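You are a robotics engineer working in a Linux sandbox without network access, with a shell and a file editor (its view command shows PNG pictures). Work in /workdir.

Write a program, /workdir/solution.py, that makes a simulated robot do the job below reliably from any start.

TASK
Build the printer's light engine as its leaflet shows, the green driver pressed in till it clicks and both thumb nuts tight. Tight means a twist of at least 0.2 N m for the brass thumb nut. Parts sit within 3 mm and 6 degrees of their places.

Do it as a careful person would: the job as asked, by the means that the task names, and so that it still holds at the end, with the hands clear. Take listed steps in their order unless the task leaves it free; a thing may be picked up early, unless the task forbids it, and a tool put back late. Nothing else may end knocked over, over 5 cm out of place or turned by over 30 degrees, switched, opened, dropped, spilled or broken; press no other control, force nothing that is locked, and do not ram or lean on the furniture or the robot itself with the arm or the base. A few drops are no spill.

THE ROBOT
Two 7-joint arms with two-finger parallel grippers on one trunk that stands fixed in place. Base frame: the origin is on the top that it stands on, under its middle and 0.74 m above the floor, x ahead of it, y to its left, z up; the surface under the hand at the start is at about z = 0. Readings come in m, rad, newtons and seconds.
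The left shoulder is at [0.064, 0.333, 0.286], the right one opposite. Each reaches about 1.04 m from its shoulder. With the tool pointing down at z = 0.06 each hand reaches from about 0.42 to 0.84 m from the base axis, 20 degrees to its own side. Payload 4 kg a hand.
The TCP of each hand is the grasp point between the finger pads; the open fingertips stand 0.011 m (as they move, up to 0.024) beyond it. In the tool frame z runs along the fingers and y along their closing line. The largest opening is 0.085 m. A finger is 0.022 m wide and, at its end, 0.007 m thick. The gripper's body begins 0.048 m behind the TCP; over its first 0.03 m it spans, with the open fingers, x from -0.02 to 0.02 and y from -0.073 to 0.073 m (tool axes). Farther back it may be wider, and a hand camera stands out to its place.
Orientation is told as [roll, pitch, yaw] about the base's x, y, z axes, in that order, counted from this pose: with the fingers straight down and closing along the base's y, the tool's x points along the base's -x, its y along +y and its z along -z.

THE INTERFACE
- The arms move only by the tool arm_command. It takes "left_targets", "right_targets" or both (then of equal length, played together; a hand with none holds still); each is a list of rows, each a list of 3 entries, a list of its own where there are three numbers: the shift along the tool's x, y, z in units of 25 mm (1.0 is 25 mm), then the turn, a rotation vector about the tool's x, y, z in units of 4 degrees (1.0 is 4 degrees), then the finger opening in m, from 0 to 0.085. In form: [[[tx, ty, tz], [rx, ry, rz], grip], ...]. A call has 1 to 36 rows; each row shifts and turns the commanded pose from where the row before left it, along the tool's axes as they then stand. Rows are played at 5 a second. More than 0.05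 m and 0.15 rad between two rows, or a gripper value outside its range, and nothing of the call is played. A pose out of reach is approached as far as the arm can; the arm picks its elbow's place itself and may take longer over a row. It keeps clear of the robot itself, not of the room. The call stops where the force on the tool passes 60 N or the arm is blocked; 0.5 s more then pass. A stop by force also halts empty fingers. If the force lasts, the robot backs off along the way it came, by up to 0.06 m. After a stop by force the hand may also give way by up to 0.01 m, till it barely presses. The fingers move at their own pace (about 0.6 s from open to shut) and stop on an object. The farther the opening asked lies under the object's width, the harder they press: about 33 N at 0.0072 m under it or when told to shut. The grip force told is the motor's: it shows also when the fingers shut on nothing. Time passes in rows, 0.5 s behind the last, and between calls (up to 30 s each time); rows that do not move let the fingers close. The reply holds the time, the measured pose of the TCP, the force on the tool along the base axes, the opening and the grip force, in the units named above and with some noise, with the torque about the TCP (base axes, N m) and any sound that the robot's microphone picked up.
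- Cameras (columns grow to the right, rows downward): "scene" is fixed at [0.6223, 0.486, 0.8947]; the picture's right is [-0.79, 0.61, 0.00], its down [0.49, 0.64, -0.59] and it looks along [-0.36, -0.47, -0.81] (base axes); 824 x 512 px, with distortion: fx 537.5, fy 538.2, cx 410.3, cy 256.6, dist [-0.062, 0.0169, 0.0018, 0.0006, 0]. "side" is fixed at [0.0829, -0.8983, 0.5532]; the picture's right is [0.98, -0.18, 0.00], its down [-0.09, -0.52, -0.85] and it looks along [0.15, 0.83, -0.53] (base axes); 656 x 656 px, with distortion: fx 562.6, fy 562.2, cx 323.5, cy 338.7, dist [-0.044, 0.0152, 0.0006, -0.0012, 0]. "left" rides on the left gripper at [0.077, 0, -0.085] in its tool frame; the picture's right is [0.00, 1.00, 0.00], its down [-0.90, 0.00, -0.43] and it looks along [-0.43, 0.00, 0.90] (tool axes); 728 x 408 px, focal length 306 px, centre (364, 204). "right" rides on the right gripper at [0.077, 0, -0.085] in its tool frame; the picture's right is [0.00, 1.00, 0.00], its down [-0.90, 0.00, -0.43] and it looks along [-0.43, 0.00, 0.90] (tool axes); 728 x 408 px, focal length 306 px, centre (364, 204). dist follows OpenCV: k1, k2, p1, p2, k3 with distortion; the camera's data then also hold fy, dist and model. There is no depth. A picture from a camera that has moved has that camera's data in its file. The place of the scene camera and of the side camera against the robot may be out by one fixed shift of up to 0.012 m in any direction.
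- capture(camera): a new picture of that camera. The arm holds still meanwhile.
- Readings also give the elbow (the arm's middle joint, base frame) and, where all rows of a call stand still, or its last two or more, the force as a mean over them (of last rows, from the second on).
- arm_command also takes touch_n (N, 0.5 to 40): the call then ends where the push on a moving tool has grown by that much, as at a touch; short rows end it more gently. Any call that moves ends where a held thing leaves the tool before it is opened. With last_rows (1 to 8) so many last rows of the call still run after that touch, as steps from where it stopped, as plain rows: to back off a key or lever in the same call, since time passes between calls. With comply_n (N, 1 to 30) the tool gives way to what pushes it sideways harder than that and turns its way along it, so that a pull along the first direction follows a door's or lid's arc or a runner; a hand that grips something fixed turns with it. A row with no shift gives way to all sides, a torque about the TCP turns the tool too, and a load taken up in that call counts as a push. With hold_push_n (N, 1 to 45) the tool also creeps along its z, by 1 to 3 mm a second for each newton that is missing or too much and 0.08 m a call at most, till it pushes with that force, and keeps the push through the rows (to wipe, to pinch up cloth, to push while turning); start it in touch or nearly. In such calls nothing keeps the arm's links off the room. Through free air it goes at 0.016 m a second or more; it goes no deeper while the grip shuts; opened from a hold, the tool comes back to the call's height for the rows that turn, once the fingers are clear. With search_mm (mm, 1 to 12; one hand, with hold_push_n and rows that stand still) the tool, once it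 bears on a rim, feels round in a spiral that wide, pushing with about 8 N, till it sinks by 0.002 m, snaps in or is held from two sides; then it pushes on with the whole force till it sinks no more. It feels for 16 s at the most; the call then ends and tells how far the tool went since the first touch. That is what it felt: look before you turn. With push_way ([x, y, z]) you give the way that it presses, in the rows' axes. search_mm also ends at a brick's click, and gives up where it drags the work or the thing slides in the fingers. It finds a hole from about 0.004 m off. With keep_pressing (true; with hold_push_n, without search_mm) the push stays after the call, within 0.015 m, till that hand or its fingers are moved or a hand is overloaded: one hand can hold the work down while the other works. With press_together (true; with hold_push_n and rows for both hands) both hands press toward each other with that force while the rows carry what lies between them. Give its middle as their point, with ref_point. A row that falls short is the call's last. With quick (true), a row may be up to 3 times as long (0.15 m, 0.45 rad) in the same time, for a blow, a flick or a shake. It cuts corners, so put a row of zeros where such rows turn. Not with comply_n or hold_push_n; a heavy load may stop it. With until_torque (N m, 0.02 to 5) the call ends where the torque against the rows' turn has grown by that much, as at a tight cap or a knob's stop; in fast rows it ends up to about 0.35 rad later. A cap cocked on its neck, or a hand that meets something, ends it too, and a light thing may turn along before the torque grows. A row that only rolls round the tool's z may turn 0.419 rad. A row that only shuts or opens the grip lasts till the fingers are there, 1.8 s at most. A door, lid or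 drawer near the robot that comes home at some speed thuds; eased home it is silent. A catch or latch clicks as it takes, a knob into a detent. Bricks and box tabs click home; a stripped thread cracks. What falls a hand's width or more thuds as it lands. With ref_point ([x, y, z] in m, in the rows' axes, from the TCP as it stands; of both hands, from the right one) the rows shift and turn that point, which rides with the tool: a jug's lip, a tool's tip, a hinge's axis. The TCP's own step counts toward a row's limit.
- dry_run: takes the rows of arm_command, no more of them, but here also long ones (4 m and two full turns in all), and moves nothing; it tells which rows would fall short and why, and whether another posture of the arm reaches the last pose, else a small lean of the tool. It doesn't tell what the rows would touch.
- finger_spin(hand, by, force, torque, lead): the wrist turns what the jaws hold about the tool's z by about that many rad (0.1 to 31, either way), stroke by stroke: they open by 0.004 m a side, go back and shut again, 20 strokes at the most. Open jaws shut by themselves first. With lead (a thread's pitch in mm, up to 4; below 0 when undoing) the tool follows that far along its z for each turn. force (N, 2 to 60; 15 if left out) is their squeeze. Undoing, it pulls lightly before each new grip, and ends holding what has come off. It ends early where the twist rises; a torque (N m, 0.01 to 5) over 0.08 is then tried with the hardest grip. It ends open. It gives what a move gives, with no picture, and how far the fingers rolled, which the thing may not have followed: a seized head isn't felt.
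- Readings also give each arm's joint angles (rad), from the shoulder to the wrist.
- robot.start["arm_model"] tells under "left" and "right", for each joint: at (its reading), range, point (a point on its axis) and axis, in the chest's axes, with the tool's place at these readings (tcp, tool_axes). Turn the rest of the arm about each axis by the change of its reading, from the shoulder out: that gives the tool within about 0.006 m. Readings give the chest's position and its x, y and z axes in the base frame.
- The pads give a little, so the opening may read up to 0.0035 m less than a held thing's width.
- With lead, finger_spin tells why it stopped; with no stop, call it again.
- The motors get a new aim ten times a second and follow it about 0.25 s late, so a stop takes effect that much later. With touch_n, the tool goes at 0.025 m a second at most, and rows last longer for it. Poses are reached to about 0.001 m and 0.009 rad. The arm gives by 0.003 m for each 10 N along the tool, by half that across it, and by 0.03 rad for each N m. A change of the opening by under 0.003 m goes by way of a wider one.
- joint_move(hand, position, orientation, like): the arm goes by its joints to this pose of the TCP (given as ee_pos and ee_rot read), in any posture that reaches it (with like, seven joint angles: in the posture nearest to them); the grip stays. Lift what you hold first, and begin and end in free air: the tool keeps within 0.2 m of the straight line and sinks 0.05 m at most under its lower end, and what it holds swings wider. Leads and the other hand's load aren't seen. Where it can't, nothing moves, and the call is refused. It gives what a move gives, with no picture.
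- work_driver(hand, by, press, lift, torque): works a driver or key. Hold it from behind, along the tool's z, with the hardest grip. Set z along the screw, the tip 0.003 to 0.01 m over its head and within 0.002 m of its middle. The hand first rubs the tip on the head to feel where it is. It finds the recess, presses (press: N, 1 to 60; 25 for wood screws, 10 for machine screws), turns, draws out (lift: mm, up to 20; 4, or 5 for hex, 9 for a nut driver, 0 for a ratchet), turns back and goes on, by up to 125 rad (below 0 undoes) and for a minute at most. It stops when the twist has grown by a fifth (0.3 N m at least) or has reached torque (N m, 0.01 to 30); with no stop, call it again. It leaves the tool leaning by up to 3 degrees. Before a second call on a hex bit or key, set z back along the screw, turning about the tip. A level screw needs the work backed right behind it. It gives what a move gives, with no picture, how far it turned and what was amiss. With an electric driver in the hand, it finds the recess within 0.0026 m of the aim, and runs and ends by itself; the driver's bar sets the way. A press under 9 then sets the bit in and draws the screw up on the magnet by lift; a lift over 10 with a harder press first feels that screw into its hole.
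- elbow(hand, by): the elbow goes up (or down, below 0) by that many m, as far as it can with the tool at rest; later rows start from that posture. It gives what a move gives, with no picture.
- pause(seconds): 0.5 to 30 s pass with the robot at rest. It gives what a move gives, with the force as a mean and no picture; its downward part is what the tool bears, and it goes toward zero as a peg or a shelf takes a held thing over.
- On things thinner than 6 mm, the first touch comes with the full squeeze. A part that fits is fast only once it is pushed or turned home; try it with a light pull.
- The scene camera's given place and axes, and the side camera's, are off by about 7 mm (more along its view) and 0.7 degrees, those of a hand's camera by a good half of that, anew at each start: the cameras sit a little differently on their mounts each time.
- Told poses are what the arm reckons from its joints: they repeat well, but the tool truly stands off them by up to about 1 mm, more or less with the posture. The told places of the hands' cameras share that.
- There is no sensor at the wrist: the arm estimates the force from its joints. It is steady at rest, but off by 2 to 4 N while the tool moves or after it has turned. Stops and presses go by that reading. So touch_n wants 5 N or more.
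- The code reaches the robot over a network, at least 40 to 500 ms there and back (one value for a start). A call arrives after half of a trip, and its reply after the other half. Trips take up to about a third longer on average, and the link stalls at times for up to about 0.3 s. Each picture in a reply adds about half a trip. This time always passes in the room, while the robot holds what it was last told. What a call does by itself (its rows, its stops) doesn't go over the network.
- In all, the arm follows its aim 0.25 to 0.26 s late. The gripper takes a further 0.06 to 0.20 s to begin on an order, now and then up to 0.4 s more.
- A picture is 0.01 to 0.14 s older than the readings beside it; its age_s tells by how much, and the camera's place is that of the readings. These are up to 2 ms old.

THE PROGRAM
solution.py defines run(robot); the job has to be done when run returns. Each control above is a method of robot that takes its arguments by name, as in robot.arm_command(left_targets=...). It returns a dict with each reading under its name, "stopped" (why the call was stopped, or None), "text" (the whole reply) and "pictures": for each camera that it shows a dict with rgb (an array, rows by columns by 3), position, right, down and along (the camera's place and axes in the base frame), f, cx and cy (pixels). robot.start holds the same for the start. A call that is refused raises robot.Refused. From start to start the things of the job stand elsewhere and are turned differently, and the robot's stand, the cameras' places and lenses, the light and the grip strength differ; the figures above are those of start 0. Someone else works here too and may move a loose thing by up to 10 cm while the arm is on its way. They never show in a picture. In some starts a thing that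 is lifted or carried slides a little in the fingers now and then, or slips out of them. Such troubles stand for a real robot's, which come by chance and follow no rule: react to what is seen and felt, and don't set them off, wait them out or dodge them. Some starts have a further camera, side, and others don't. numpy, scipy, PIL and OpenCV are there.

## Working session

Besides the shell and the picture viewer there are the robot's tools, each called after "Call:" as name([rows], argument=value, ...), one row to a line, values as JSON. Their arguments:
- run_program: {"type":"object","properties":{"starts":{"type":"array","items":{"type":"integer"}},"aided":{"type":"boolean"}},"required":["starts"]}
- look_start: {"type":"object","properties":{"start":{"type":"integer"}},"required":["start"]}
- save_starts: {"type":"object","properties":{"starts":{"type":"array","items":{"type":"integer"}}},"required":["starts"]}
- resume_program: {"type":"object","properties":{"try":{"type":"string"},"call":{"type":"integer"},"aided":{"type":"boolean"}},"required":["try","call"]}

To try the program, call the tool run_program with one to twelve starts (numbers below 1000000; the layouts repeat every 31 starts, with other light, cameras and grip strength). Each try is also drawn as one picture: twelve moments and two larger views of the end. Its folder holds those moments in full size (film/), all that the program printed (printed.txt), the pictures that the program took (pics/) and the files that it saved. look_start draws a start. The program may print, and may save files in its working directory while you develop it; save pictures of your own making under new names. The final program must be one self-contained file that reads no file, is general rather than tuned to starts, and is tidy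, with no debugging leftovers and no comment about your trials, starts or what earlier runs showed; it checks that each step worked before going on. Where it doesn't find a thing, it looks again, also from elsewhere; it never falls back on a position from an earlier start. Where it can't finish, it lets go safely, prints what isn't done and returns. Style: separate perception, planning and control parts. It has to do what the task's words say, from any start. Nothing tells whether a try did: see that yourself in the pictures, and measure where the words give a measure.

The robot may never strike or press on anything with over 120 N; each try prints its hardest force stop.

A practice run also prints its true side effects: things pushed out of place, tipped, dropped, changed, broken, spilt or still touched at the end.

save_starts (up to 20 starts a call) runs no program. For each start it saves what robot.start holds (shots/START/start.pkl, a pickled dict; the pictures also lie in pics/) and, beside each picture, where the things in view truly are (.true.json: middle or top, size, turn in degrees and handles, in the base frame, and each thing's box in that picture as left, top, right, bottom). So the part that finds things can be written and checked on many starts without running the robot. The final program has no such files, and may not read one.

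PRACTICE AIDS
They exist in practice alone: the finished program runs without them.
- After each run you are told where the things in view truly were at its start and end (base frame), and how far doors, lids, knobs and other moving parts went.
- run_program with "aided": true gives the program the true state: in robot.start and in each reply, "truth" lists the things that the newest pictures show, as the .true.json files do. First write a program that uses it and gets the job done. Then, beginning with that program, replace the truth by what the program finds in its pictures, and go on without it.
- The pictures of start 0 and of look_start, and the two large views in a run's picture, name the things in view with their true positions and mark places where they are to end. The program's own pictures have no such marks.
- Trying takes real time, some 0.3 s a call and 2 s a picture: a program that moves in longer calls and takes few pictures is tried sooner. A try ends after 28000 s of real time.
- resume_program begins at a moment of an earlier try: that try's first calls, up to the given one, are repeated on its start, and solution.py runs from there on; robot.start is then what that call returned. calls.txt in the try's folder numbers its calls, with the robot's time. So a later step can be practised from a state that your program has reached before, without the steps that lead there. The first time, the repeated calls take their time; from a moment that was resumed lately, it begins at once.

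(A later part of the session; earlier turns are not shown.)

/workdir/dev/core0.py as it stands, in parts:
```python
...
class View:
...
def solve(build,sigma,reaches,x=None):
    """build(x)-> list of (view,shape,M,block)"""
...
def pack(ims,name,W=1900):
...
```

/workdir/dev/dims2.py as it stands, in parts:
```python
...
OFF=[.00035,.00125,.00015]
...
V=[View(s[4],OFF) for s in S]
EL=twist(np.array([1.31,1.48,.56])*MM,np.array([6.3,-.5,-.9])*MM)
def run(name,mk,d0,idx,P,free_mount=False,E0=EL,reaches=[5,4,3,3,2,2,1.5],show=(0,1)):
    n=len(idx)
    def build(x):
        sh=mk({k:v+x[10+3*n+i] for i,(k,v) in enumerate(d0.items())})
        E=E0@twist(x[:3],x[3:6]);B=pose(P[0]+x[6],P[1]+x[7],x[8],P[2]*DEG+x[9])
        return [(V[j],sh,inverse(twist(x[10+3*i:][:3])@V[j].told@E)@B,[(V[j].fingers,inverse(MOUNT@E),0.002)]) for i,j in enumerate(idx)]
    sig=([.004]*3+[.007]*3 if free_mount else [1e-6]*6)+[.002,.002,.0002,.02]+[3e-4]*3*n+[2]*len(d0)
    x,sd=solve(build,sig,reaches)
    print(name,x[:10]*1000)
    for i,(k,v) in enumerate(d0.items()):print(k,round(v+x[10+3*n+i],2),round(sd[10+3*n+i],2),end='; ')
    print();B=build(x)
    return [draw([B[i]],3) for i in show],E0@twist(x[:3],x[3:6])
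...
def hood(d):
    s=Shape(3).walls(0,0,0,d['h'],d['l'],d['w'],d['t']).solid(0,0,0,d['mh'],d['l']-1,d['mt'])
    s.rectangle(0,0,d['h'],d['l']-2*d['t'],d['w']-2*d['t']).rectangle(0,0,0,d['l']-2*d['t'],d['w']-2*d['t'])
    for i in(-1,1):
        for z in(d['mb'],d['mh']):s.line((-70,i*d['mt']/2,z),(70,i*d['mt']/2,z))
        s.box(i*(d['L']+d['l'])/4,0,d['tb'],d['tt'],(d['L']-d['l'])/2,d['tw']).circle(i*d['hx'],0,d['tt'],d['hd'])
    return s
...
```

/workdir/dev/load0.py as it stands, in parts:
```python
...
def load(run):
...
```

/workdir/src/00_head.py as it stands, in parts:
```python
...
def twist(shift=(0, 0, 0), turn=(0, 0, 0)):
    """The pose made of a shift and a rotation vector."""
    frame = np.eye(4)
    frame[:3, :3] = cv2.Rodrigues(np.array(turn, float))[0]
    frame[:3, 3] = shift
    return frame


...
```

View /workdir/v/a.png

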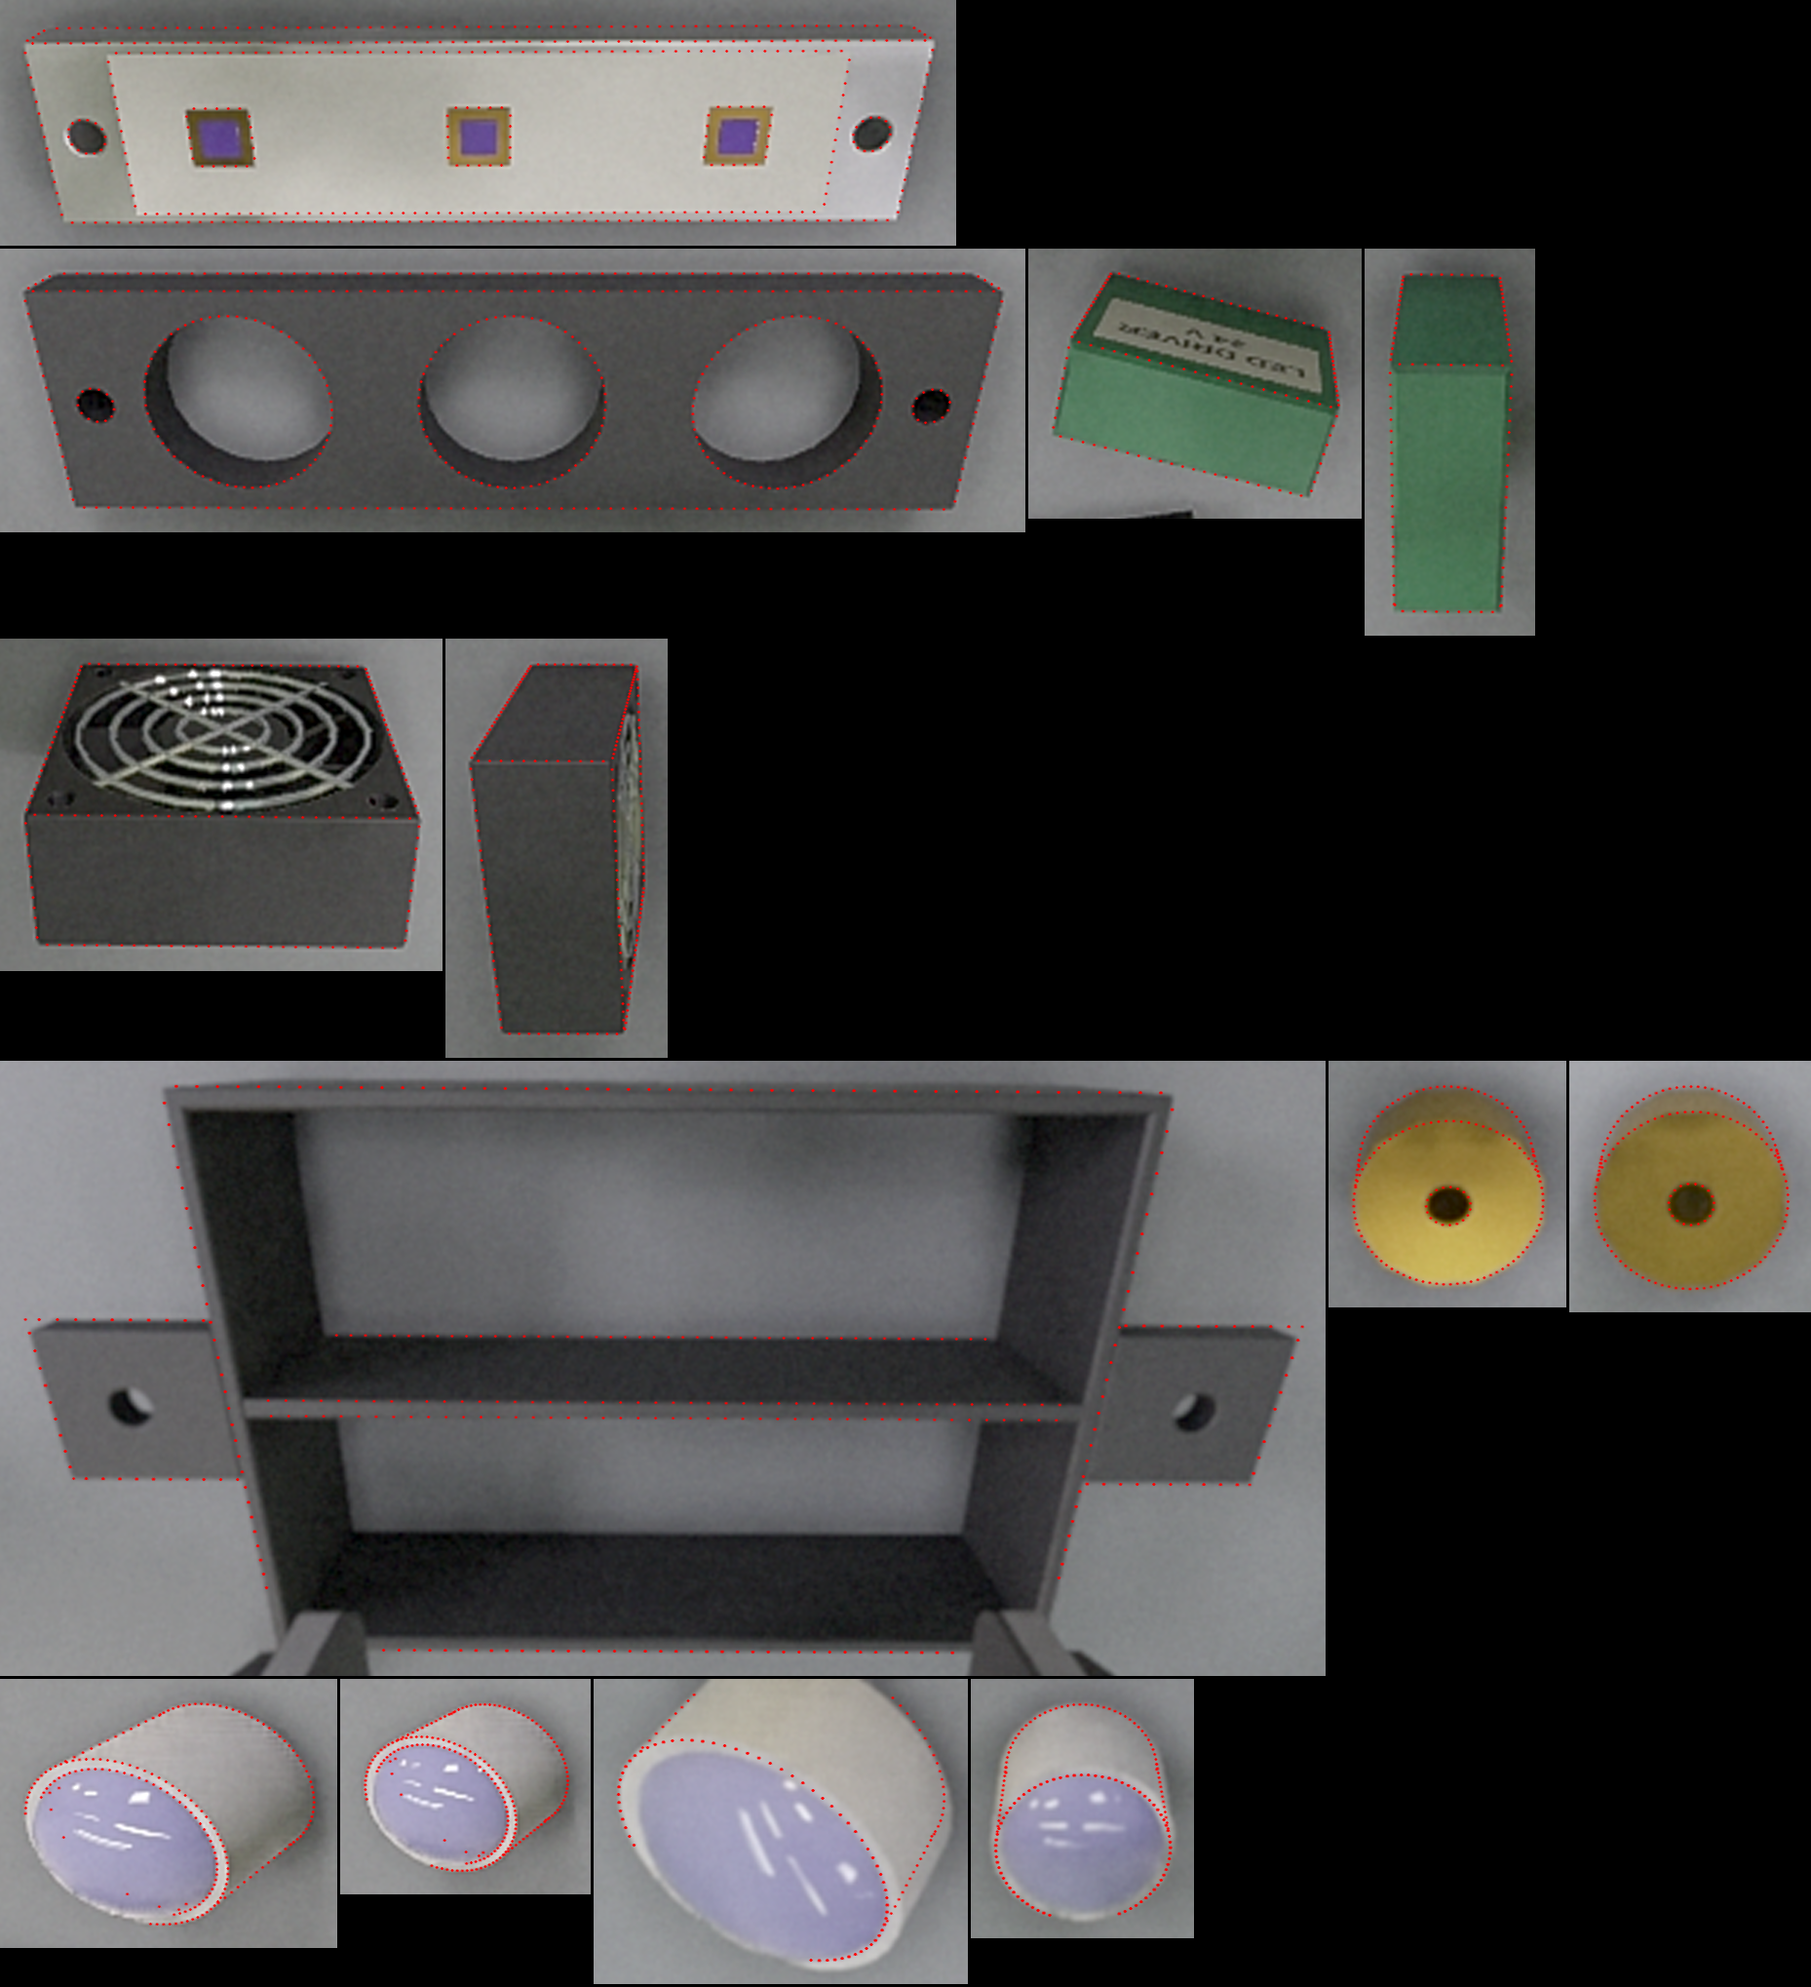

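```bash
cd /workdir/dev; python3 - <<'E'
s=open('dims2.py').read()
s=s[:s.index('ims=[]')].replace("[1.31,1.48,.56]","[1.34,1.53,1.23]").replace("[6.3,-.5,-.9]","[6.3,-.8,-.63]").replace("show=(0,1)):","show=(0,1),ds=2):").replace("[2]*len(d0)","[ds]*len(d0)")
s=s.replace("    x,sd=solve(build,sig,reaches)\n","    s1=np.array(sig);s1[-len(d0):]=0.01\n    x,sd=solve(build,s1,reaches)\n    x,sd=solve(build,sig,[3,2,2,1.5,1.5],x)\n")
s+='''
ims=[]
ims+=run('bar',bar,dict(h=8.5,l=142.3,w=32.3,il=117.3,iw=28.3,hx=64,hd=6,lx=42,lz=9,ls=10.3),[1,2,3,5,6],(.26,.425,33),show=())[0]
ims+=run('holder',holder,dict(h=10.1,l=142.3,w=36.3,hx=64,hd=6,lx=42,ld=28.7),[7,8,9,11],(.434,.171,-79),show=())[0]
i,ER=run('hood',lambda d:hood(dict(d,L=216)),dict(h=45.1,l=151.5,w=103.5,t=3,mt=3,mh=45.1,mb=0,tb=35,tt=41.2,tw=30.2,hx=94,hd=7.5),[12,13,14,15],(.342,-.293,-176),True,twist([-.0028,.0,-.004],[-.002,.001,-.005]),[6,5,4,3,3,2,2,1.5],show=(0,1,3));ims+=i
print(ER)
ims+=run('nut',nut,dict(h=12,d=26.5,id=6),[16,17],(.284,-.497,0),E0=ER)[0]
ims+=run('nut',nut,dict(h=12,d=26.5,id=6),[12,15,17],(.259,-.390,0),E0=ER,show=(1,2))[0]
ims+=run('lens',lens,dict(h=22,d=28,id=25),[7,8],(.469,.062,0))[0]
ims+=run('lens',lens,dict(h=23,d=28,id=25),[13,15,18],(.423,-.431,0),E0=ER,show=(1,2))[0]
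V+=[View(s[4],OFF) for s in load('003_start0')]
ims+=run('lens',lens,dict(h=23,d=28,id=25),[7,8,21+5,21+9,21+11],(.4688,.0615,0),show=(2,4),reaches=[3,2,2])[0]
pack(ims,'a')
'''
open('dims2.py','w').write(s)
E
python3 dims2.py
```

```text
rms 0.18184247213517613 n 1410 inl 1099
rms 0.16854355338057006 n 1412 inl 1276
bar [-0.     -0.     -0.      0.     -0.      0.      0.1294  0.2273  0.0276 -2.1767]
h 8.76 0.13; l 142.15 0.24; w 31.52 0.06; il 116.66 0.21; iw 28.23 0.06; hx 64.1 0.12; hd 6.0 0.07; lx 42.04 0.08; lz 9.34 0.13; ls 10.12 0.04; 
rms 0.14749336938571259 n 1790 inl 1756
rms 0.11766054978616565 n 1776 inl 1751
holder [-0.     -0.      0.      0.     -0.      0.      0.1774 -0.0528  0.2222  3.1693]
h 9.73 0.06; l 142.11 0.16; w 36.12 0.05; hx 64.05 0.08; hd 5.57 0.06; lx 42.03 0.05; ld 28.64 0.04; 
rms 0.2232819490152679 n 2109 inl 1289
rms 0.16988073483132718 n 2339 inl 1858
hood [-0.0017  0.945  -0.1299  9.5233 -2.2369  3.2563  0.2338 -0.1359 -0.011  -3.8317]
h 43.46 0.07; l 151.59 0.14; w 102.37 0.09; t 2.74 0.03; mt 2.9 0.04; mh 43.62 0.09; mb 4.41 0.16; tb 35.0 1.1; tt 41.17 0.15; tw 29.85 0.08; hx 93.56 0.14; hd 7.85 0.2; 
[[ 1.      0.0017 -0.0013 -0.0028]
 [-0.0018  1.     -0.0075  0.0009]
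 [ 0.0013  0.0075  1.     -0.0041]
 [ 0.      0.      0.      1.    ]]
rms 0.22770331710180716 n 298 inl 220
rms 0.20599317268008824 n 295 inl 260
nut [-0.     -0.     -0.      0.     -0.      0.      0.1561  0.3296  0.151  -0.    ]
h 11.32 0.18; d 26.32 0.09; id 6.12 0.08; 
rms 0.21697823403844865 n 290 inl 219
rms 0.19584205790085354 n 310 inl 283
nut [ 0.     -0.     -0.      0.      0.     -0.      0.5952  1.234   0.241  -0.    ]
h 10.94 0.08; d 26.39 0.07; id 6.14 0.09; 
rms 0.15255158868368204 n 368 inl 317
rms 0.12001536386810424 n 382 inl 332
lens [ 0.      0.     -0.     -0.      0.      0.      0.6384 -1.3238 -0.0106  0.    ]
h 22.0 2.0; d 28.33 0.07; id 25.2 0.08; 
rms 0.21723549468122624 n 475 inl 278
rms 0.2079375956770504 n 502 inl 318
lens [ 0.     -0.     -0.      0.     -0.      0.     -0.0134  0.2188 -0.0213  0.    ]
h 22.49 0.12; d 27.8 0.1; id 26.34 0.1; 
rms 0.16580522027836309 n 984 inl 798
rms 0.10807120714687746 n 879 inl 831
lens [ 0.     -0.      0.      0.      0.      0.      0.7955  0.0257  0.7144  0.    ]
h 21.19 0.06; d 28.27 0.05; id 25.12 0.06; 
```

View /workdir/v/a.png

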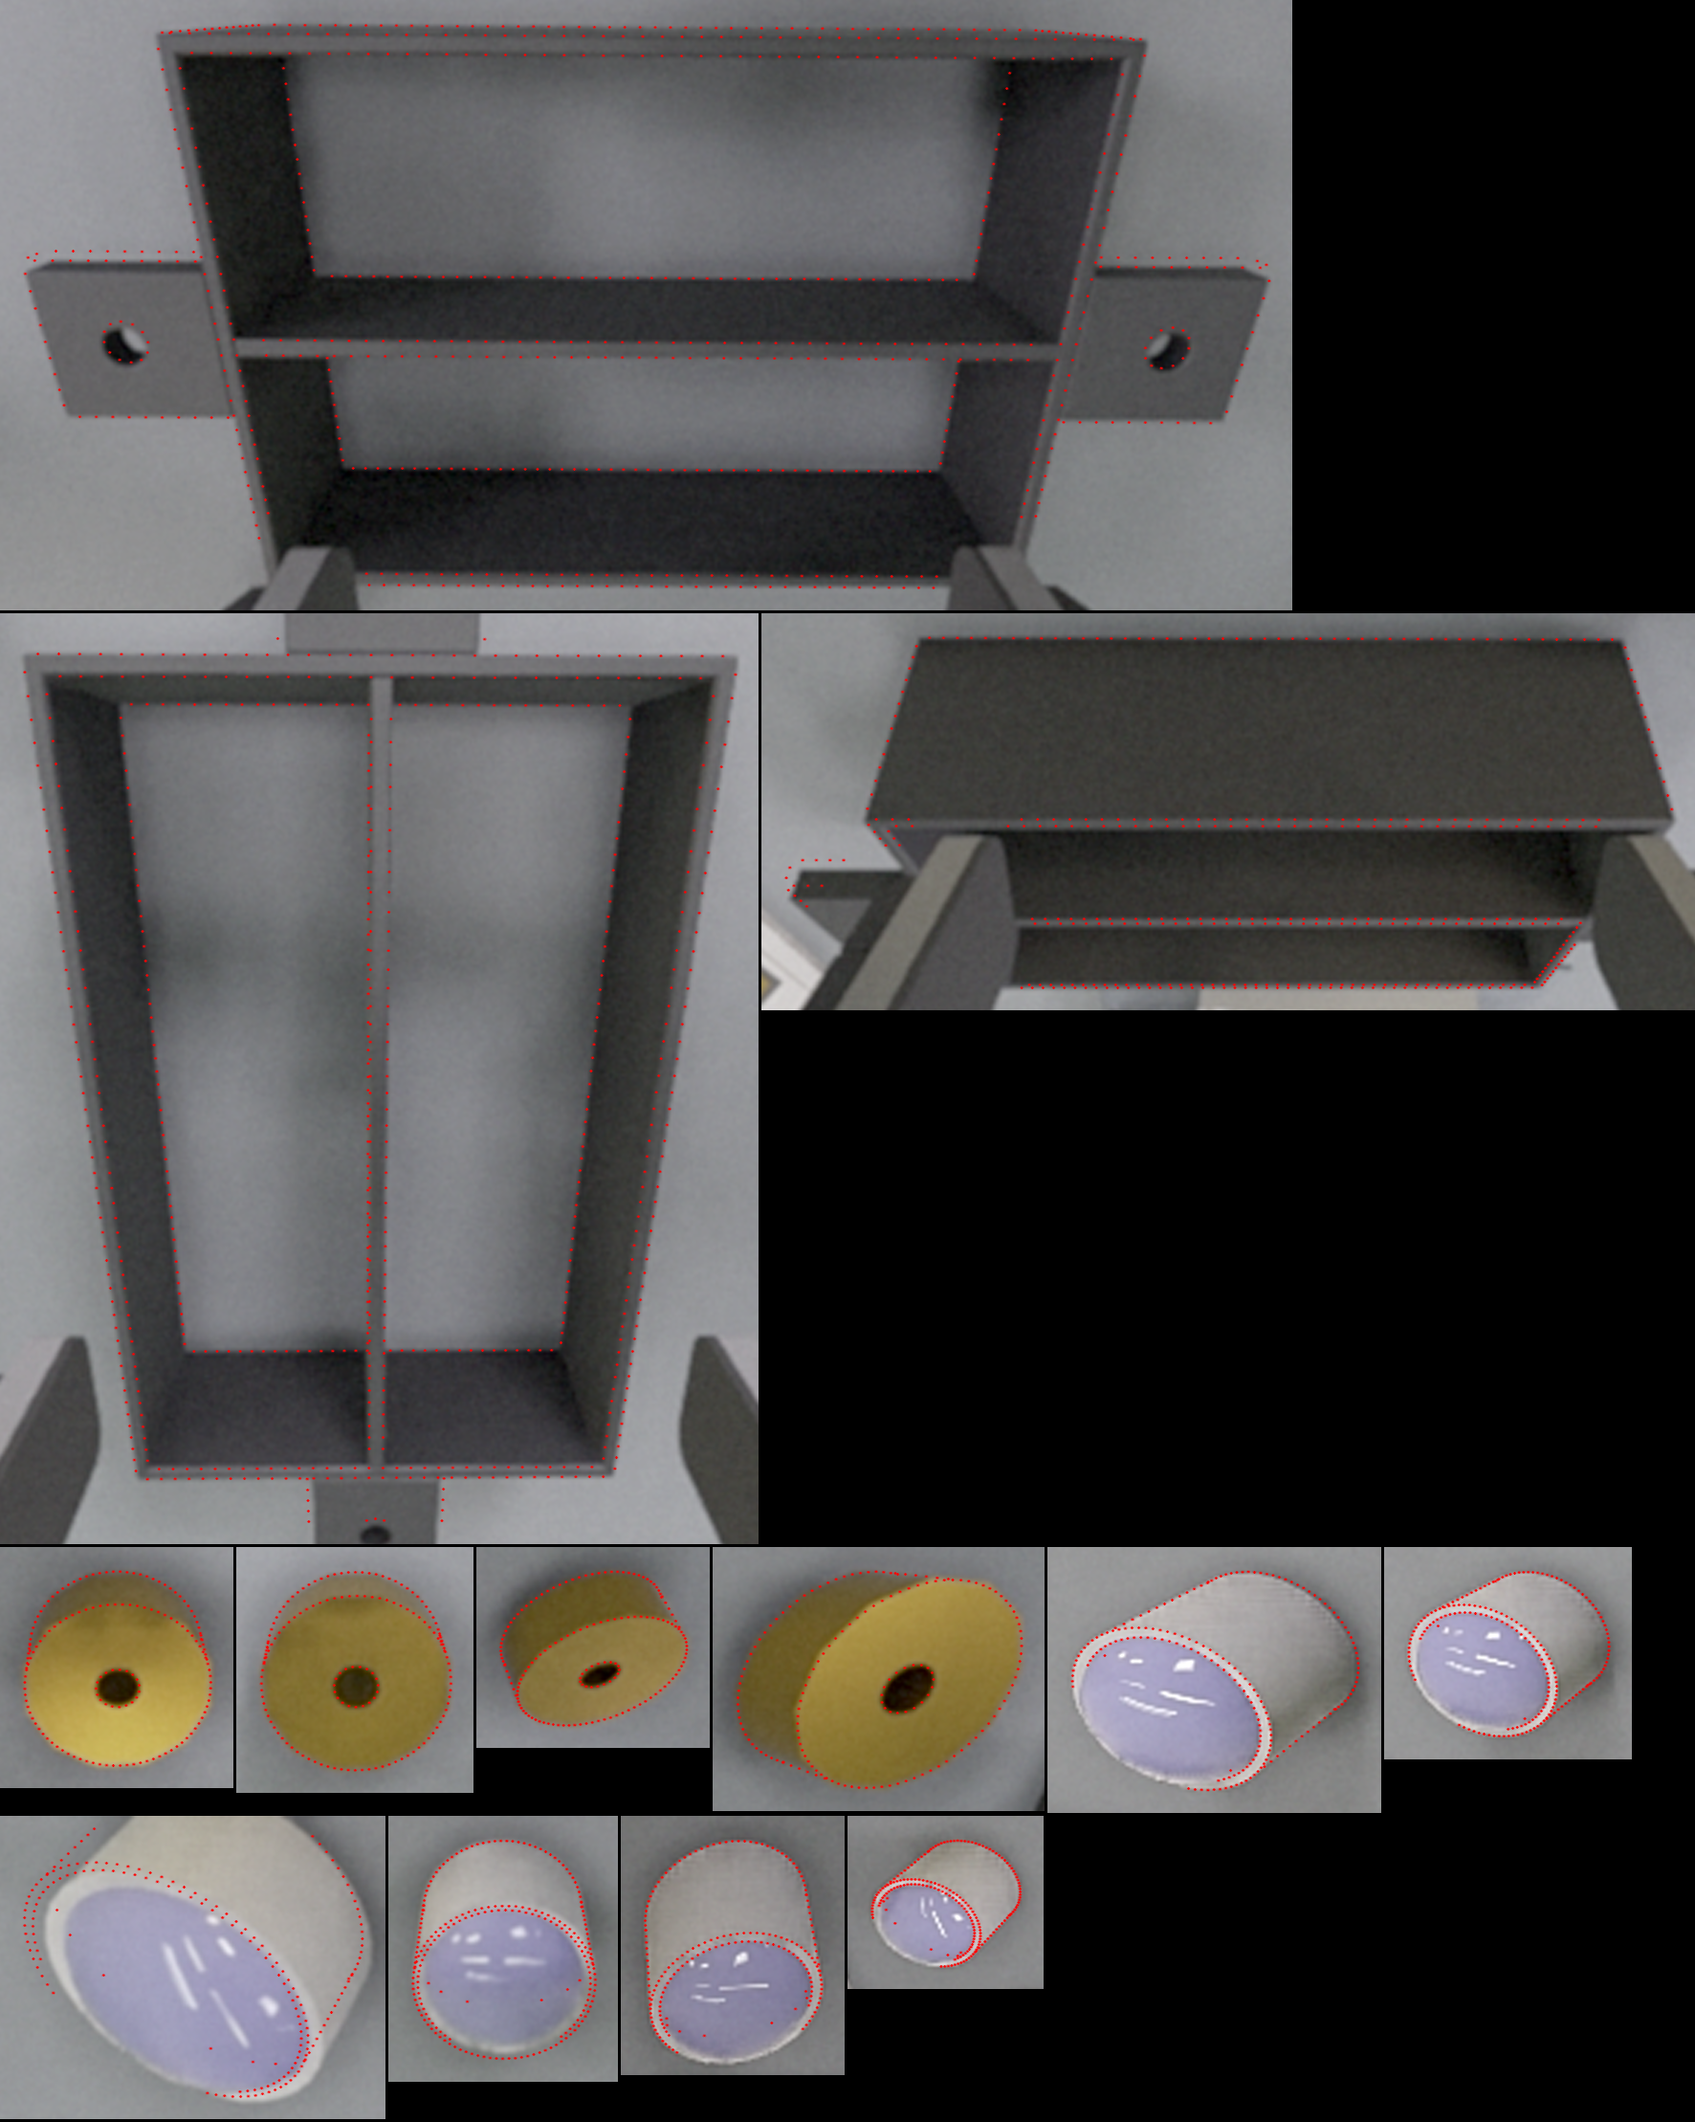

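```bash
cd /workdir && ls && ls src dev runs v | head -120 && cat src/00_head.py src/10_shape.py
```

```text
dev
pics
runs
shots
solution.py
src
start0
v
dev:
ba0.py
base0.py
cams.py
core0.py
dims.py
dims2.py
layouts.py
load0.py
sheet.py

runs:
003_start0
004_start0
005_start0
006_start0
006_start6
006_start8

src:
00_head.py
10_shape.py

v:
a.png
b.png
c.png
lay.png
s12.png
s14.png
s17.png
sc0.png
sc1.png
sc2.png
"""Builds the printer's light engine as its leaflet shows.

The file has five parts: geometry, shapes, perception, planning and control.
Lengths are in m, angles in rad, and poses are 4 x 4 matrices in the base frame.
"""
import itertools

import cv2
import numpy as np
from scipy import ndimage
from scipy.spatial.transform import Rotation

MM = 0.001
DEG = np.pi / 180
HANDS = ("left", "right")


# =============================================================================
# GEOMETRY
# =============================================================================

def pose(x=0.0, y=0.0, z=0.0, yaw=0.0):
    c, s = np.cos(yaw), np.sin(yaw)
    return np.array([[c, -s, 0, x], [s, c, 0, y], [0, 0, 1, z], [0, 0, 0, 1.0]])


def twist(shift=(0, 0, 0), turn=(0, 0, 0)):
    """The pose made of a shift and a rotation vector."""
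    frame = np.eye(4)
    frame[:3, :3] = cv2.Rodrigues(np.array(turn, float))[0]
    frame[:3, 3] = shift
    return frame


def inverse(frame):
    back = np.eye(4)
    back[:3, :3] = frame[:3, :3].T
    back[:3, 3] = -frame[:3, :3].T @ frame[:3, 3]
    return back


def apply(frame, points):
    return np.asarray(points, float) @ frame[:3, :3].T + frame[:3, 3]


def raised(frame, height):
    return pose(z=height) @ frame


def heading(frame):
    return np.arctan2(frame[1, 0], frame[0, 0])


def turn_of(frame):
    return Rotation.from_matrix(frame[:3, :3]).as_rotvec()


def apart(first, second):
    """The distance and the angle between two poses."""
    between = inverse(first) @ second
    return np.linalg.norm(between[:3, 3]), np.linalg.norm(turn_of(between))


def wrap(angle, period=2 * np.pi):
    return (angle + period / 2) % period - period / 2


def unit(vectors):
    return vectors / np.maximum(np.linalg.norm(vectors, axis=-1, keepdims=True), 1e-12)


TOOL_DOWN = np.diag([-1.0, 1.0, -1.0, 1.0])


def told_tool(reading, hand):
    frame = twist(reading[hand + "_ee_pos"])
    frame[:3, :3] = Rotation.from_euler("xyz", reading[hand + "_ee_rot"]).as_matrix()
    return frame @ TOOL_DOWN


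# =============================================================================
# SHAPES
# =============================================================================

class Shape:
    """A rigid thing as boxes and upright cylinders, with the edges that a camera sees of it.

    The building methods take millimetres.
    """

    def __init__(self, spacing=2.5):
        self.spacing = spacing
        self.points = np.zeros((0, 3))
        self.tangents = np.zeros((0, 3))
        self.boxes = []
        self.cylinders = []

    def _add(self, points, tangents):
        self.points = np.vstack([self.points, points * MM])
        self.tangents = np.vstack([self.tangents, unit(tangents)])
        return self

    def line(self, start, end):
        start, span = np.array(start, float), np.subtract(end, start)
        count = max(1, int(np.linalg.norm(span) / self.spacing))
        along = (np.arange(count)[:, None] + 0.75) / (count + 0.5)
        return self._add(start + along * span, np.tile(span, (count, 1)))

    def rectangle(self, x, y, z, length, width):
        corners = [(x + i * length / 2, y + j * width / 2, z)
                   for i, j in ((1, 1), (-1, 1), (-1, -1), (1, -1))]
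        for start, end in zip(corners, corners[1:] + corners[:1]):
            self.line(start, end)
        return self

    def circle(self, x, y, z, diameter):
        count = max(12, int(1.5 * np.pi * diameter / self.spacing))
        angles = np.arange(count) * 2 * np.pi / count
        c, s = np.cos(angles), np.sin(angles)
        return self._add(np.c_[x + diameter / 2 * c, y + diameter / 2 * s, z + 0 * c],
                         np.c_[-s, c, 0 * c])

    def solid(self, x, y, bottom, top, length, width):
        """A box that hides what is behind it, but whose edges aren't used."""
        self.boxes.append(np.array([[x - length / 2, y - width / 2, bottom],
                                    [x + length / 2, y + width / 2, top]]) * MM)
        return self

    def cage(self, x, y, bottom, top, length, width):
        """The twelve edges of a box."""
        for i, j in itertools.product((-0.5, 0.5), repeat=2):
            self.line((x + i * length, y + j * width, bottom), (x + i * length, y + j * width, top))
        return self.rectangle(x, y, bottom, length, width).rectangle(x, y, top, length, width)

    def box(self, *measures):
        return self.solid(*measures).cage(*measures)

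    def walls(self, x, y, bottom, top, length, width, wall):
        """Four walls round an open well."""
        for side in (-0.5, 0.5):
            self.solid(x + side * (length - wall), y, bottom, top, wall, width)
            self.solid(x, y + side * (width - wall), bottom, top, length, wall)
        return self.cage(x, y, bottom, top, length, width)

    def cylinder(self, x, y, bottom, top, diameter):
        self.cylinders.append(np.array([x, y, bottom, top, diameter / 2]) * MM)
        return self

    def edges(self, eye):
        """Points and tangents of all edges, with the cylinders' outlines as seen from the eye."""
        points, tangents = [self.points], [self.tangents]
        for x, y, bottom, top, radius in self.cylinders:
            distance = np.hypot(eye[0] - x, eye[1] - y)
            if distance < 1.5 * radius:
                continue
            heights = np.arange(bottom + 1.5 * MM, top - MM, self.spacing * MM)
            for side in (-1, 1):
                angle = np.arctan2(eye[1] - y, eye[0] - x) + side * np.arccos(radius / distance)
                points.append(np.c_[0 * heights + x + radius * np.cos(angle),
                                    0 * heights + y + radius * np.sin(angle), heights])
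                tangents.append(np.tile([0.0, 0.0, 1.0], (len(heights), 1)))
        return np.vstack(points), np.vstack(tangents)

    def hides(self, points, eye, margin):
        """Which points the solids, grown by the margin, hide from the eye."""
        rays = eye - points
        rays[np.abs(rays) < 1e-9] = 1e-9
        hidden = np.zeros(len(points), bool)
        for low, high in self.boxes:
            first, second = (low - margin - points) / rays, (high + margin - points) / rays
            enter = np.minimum(first, second).max(axis=1)
            leave = np.maximum(first, second).min(axis=1)
            hidden |= np.maximum(enter, 0) < np.minimum(leave, 1)
        for x, y, bottom, top, radius in self.cylinders:
            offset = points[:, :2] - (x, y)
            square = (rays[:, :2] ** 2).sum(axis=1)
            nearest = -(offset * rays[:, :2]).sum(axis=1) / square
            half = np.sqrt(np.maximum(
                nearest ** 2 - ((offset ** 2).sum(axis=1) - (radius + margin) ** 2) / square, 0))
            first = (bottom - margin - points[:, 2]) / rays[:, 2]
            second = (top + margin - points[:, 2]) / rays[:, 2]
            enter = np.maximum(nearest - half, np.minimum(first, second))
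            leave = np.minimum(nearest + half, np.maximum(first, second))
            hidden |= np.maximum(enter, 0) < np.minimum(leave, 1)
        return hidden
```

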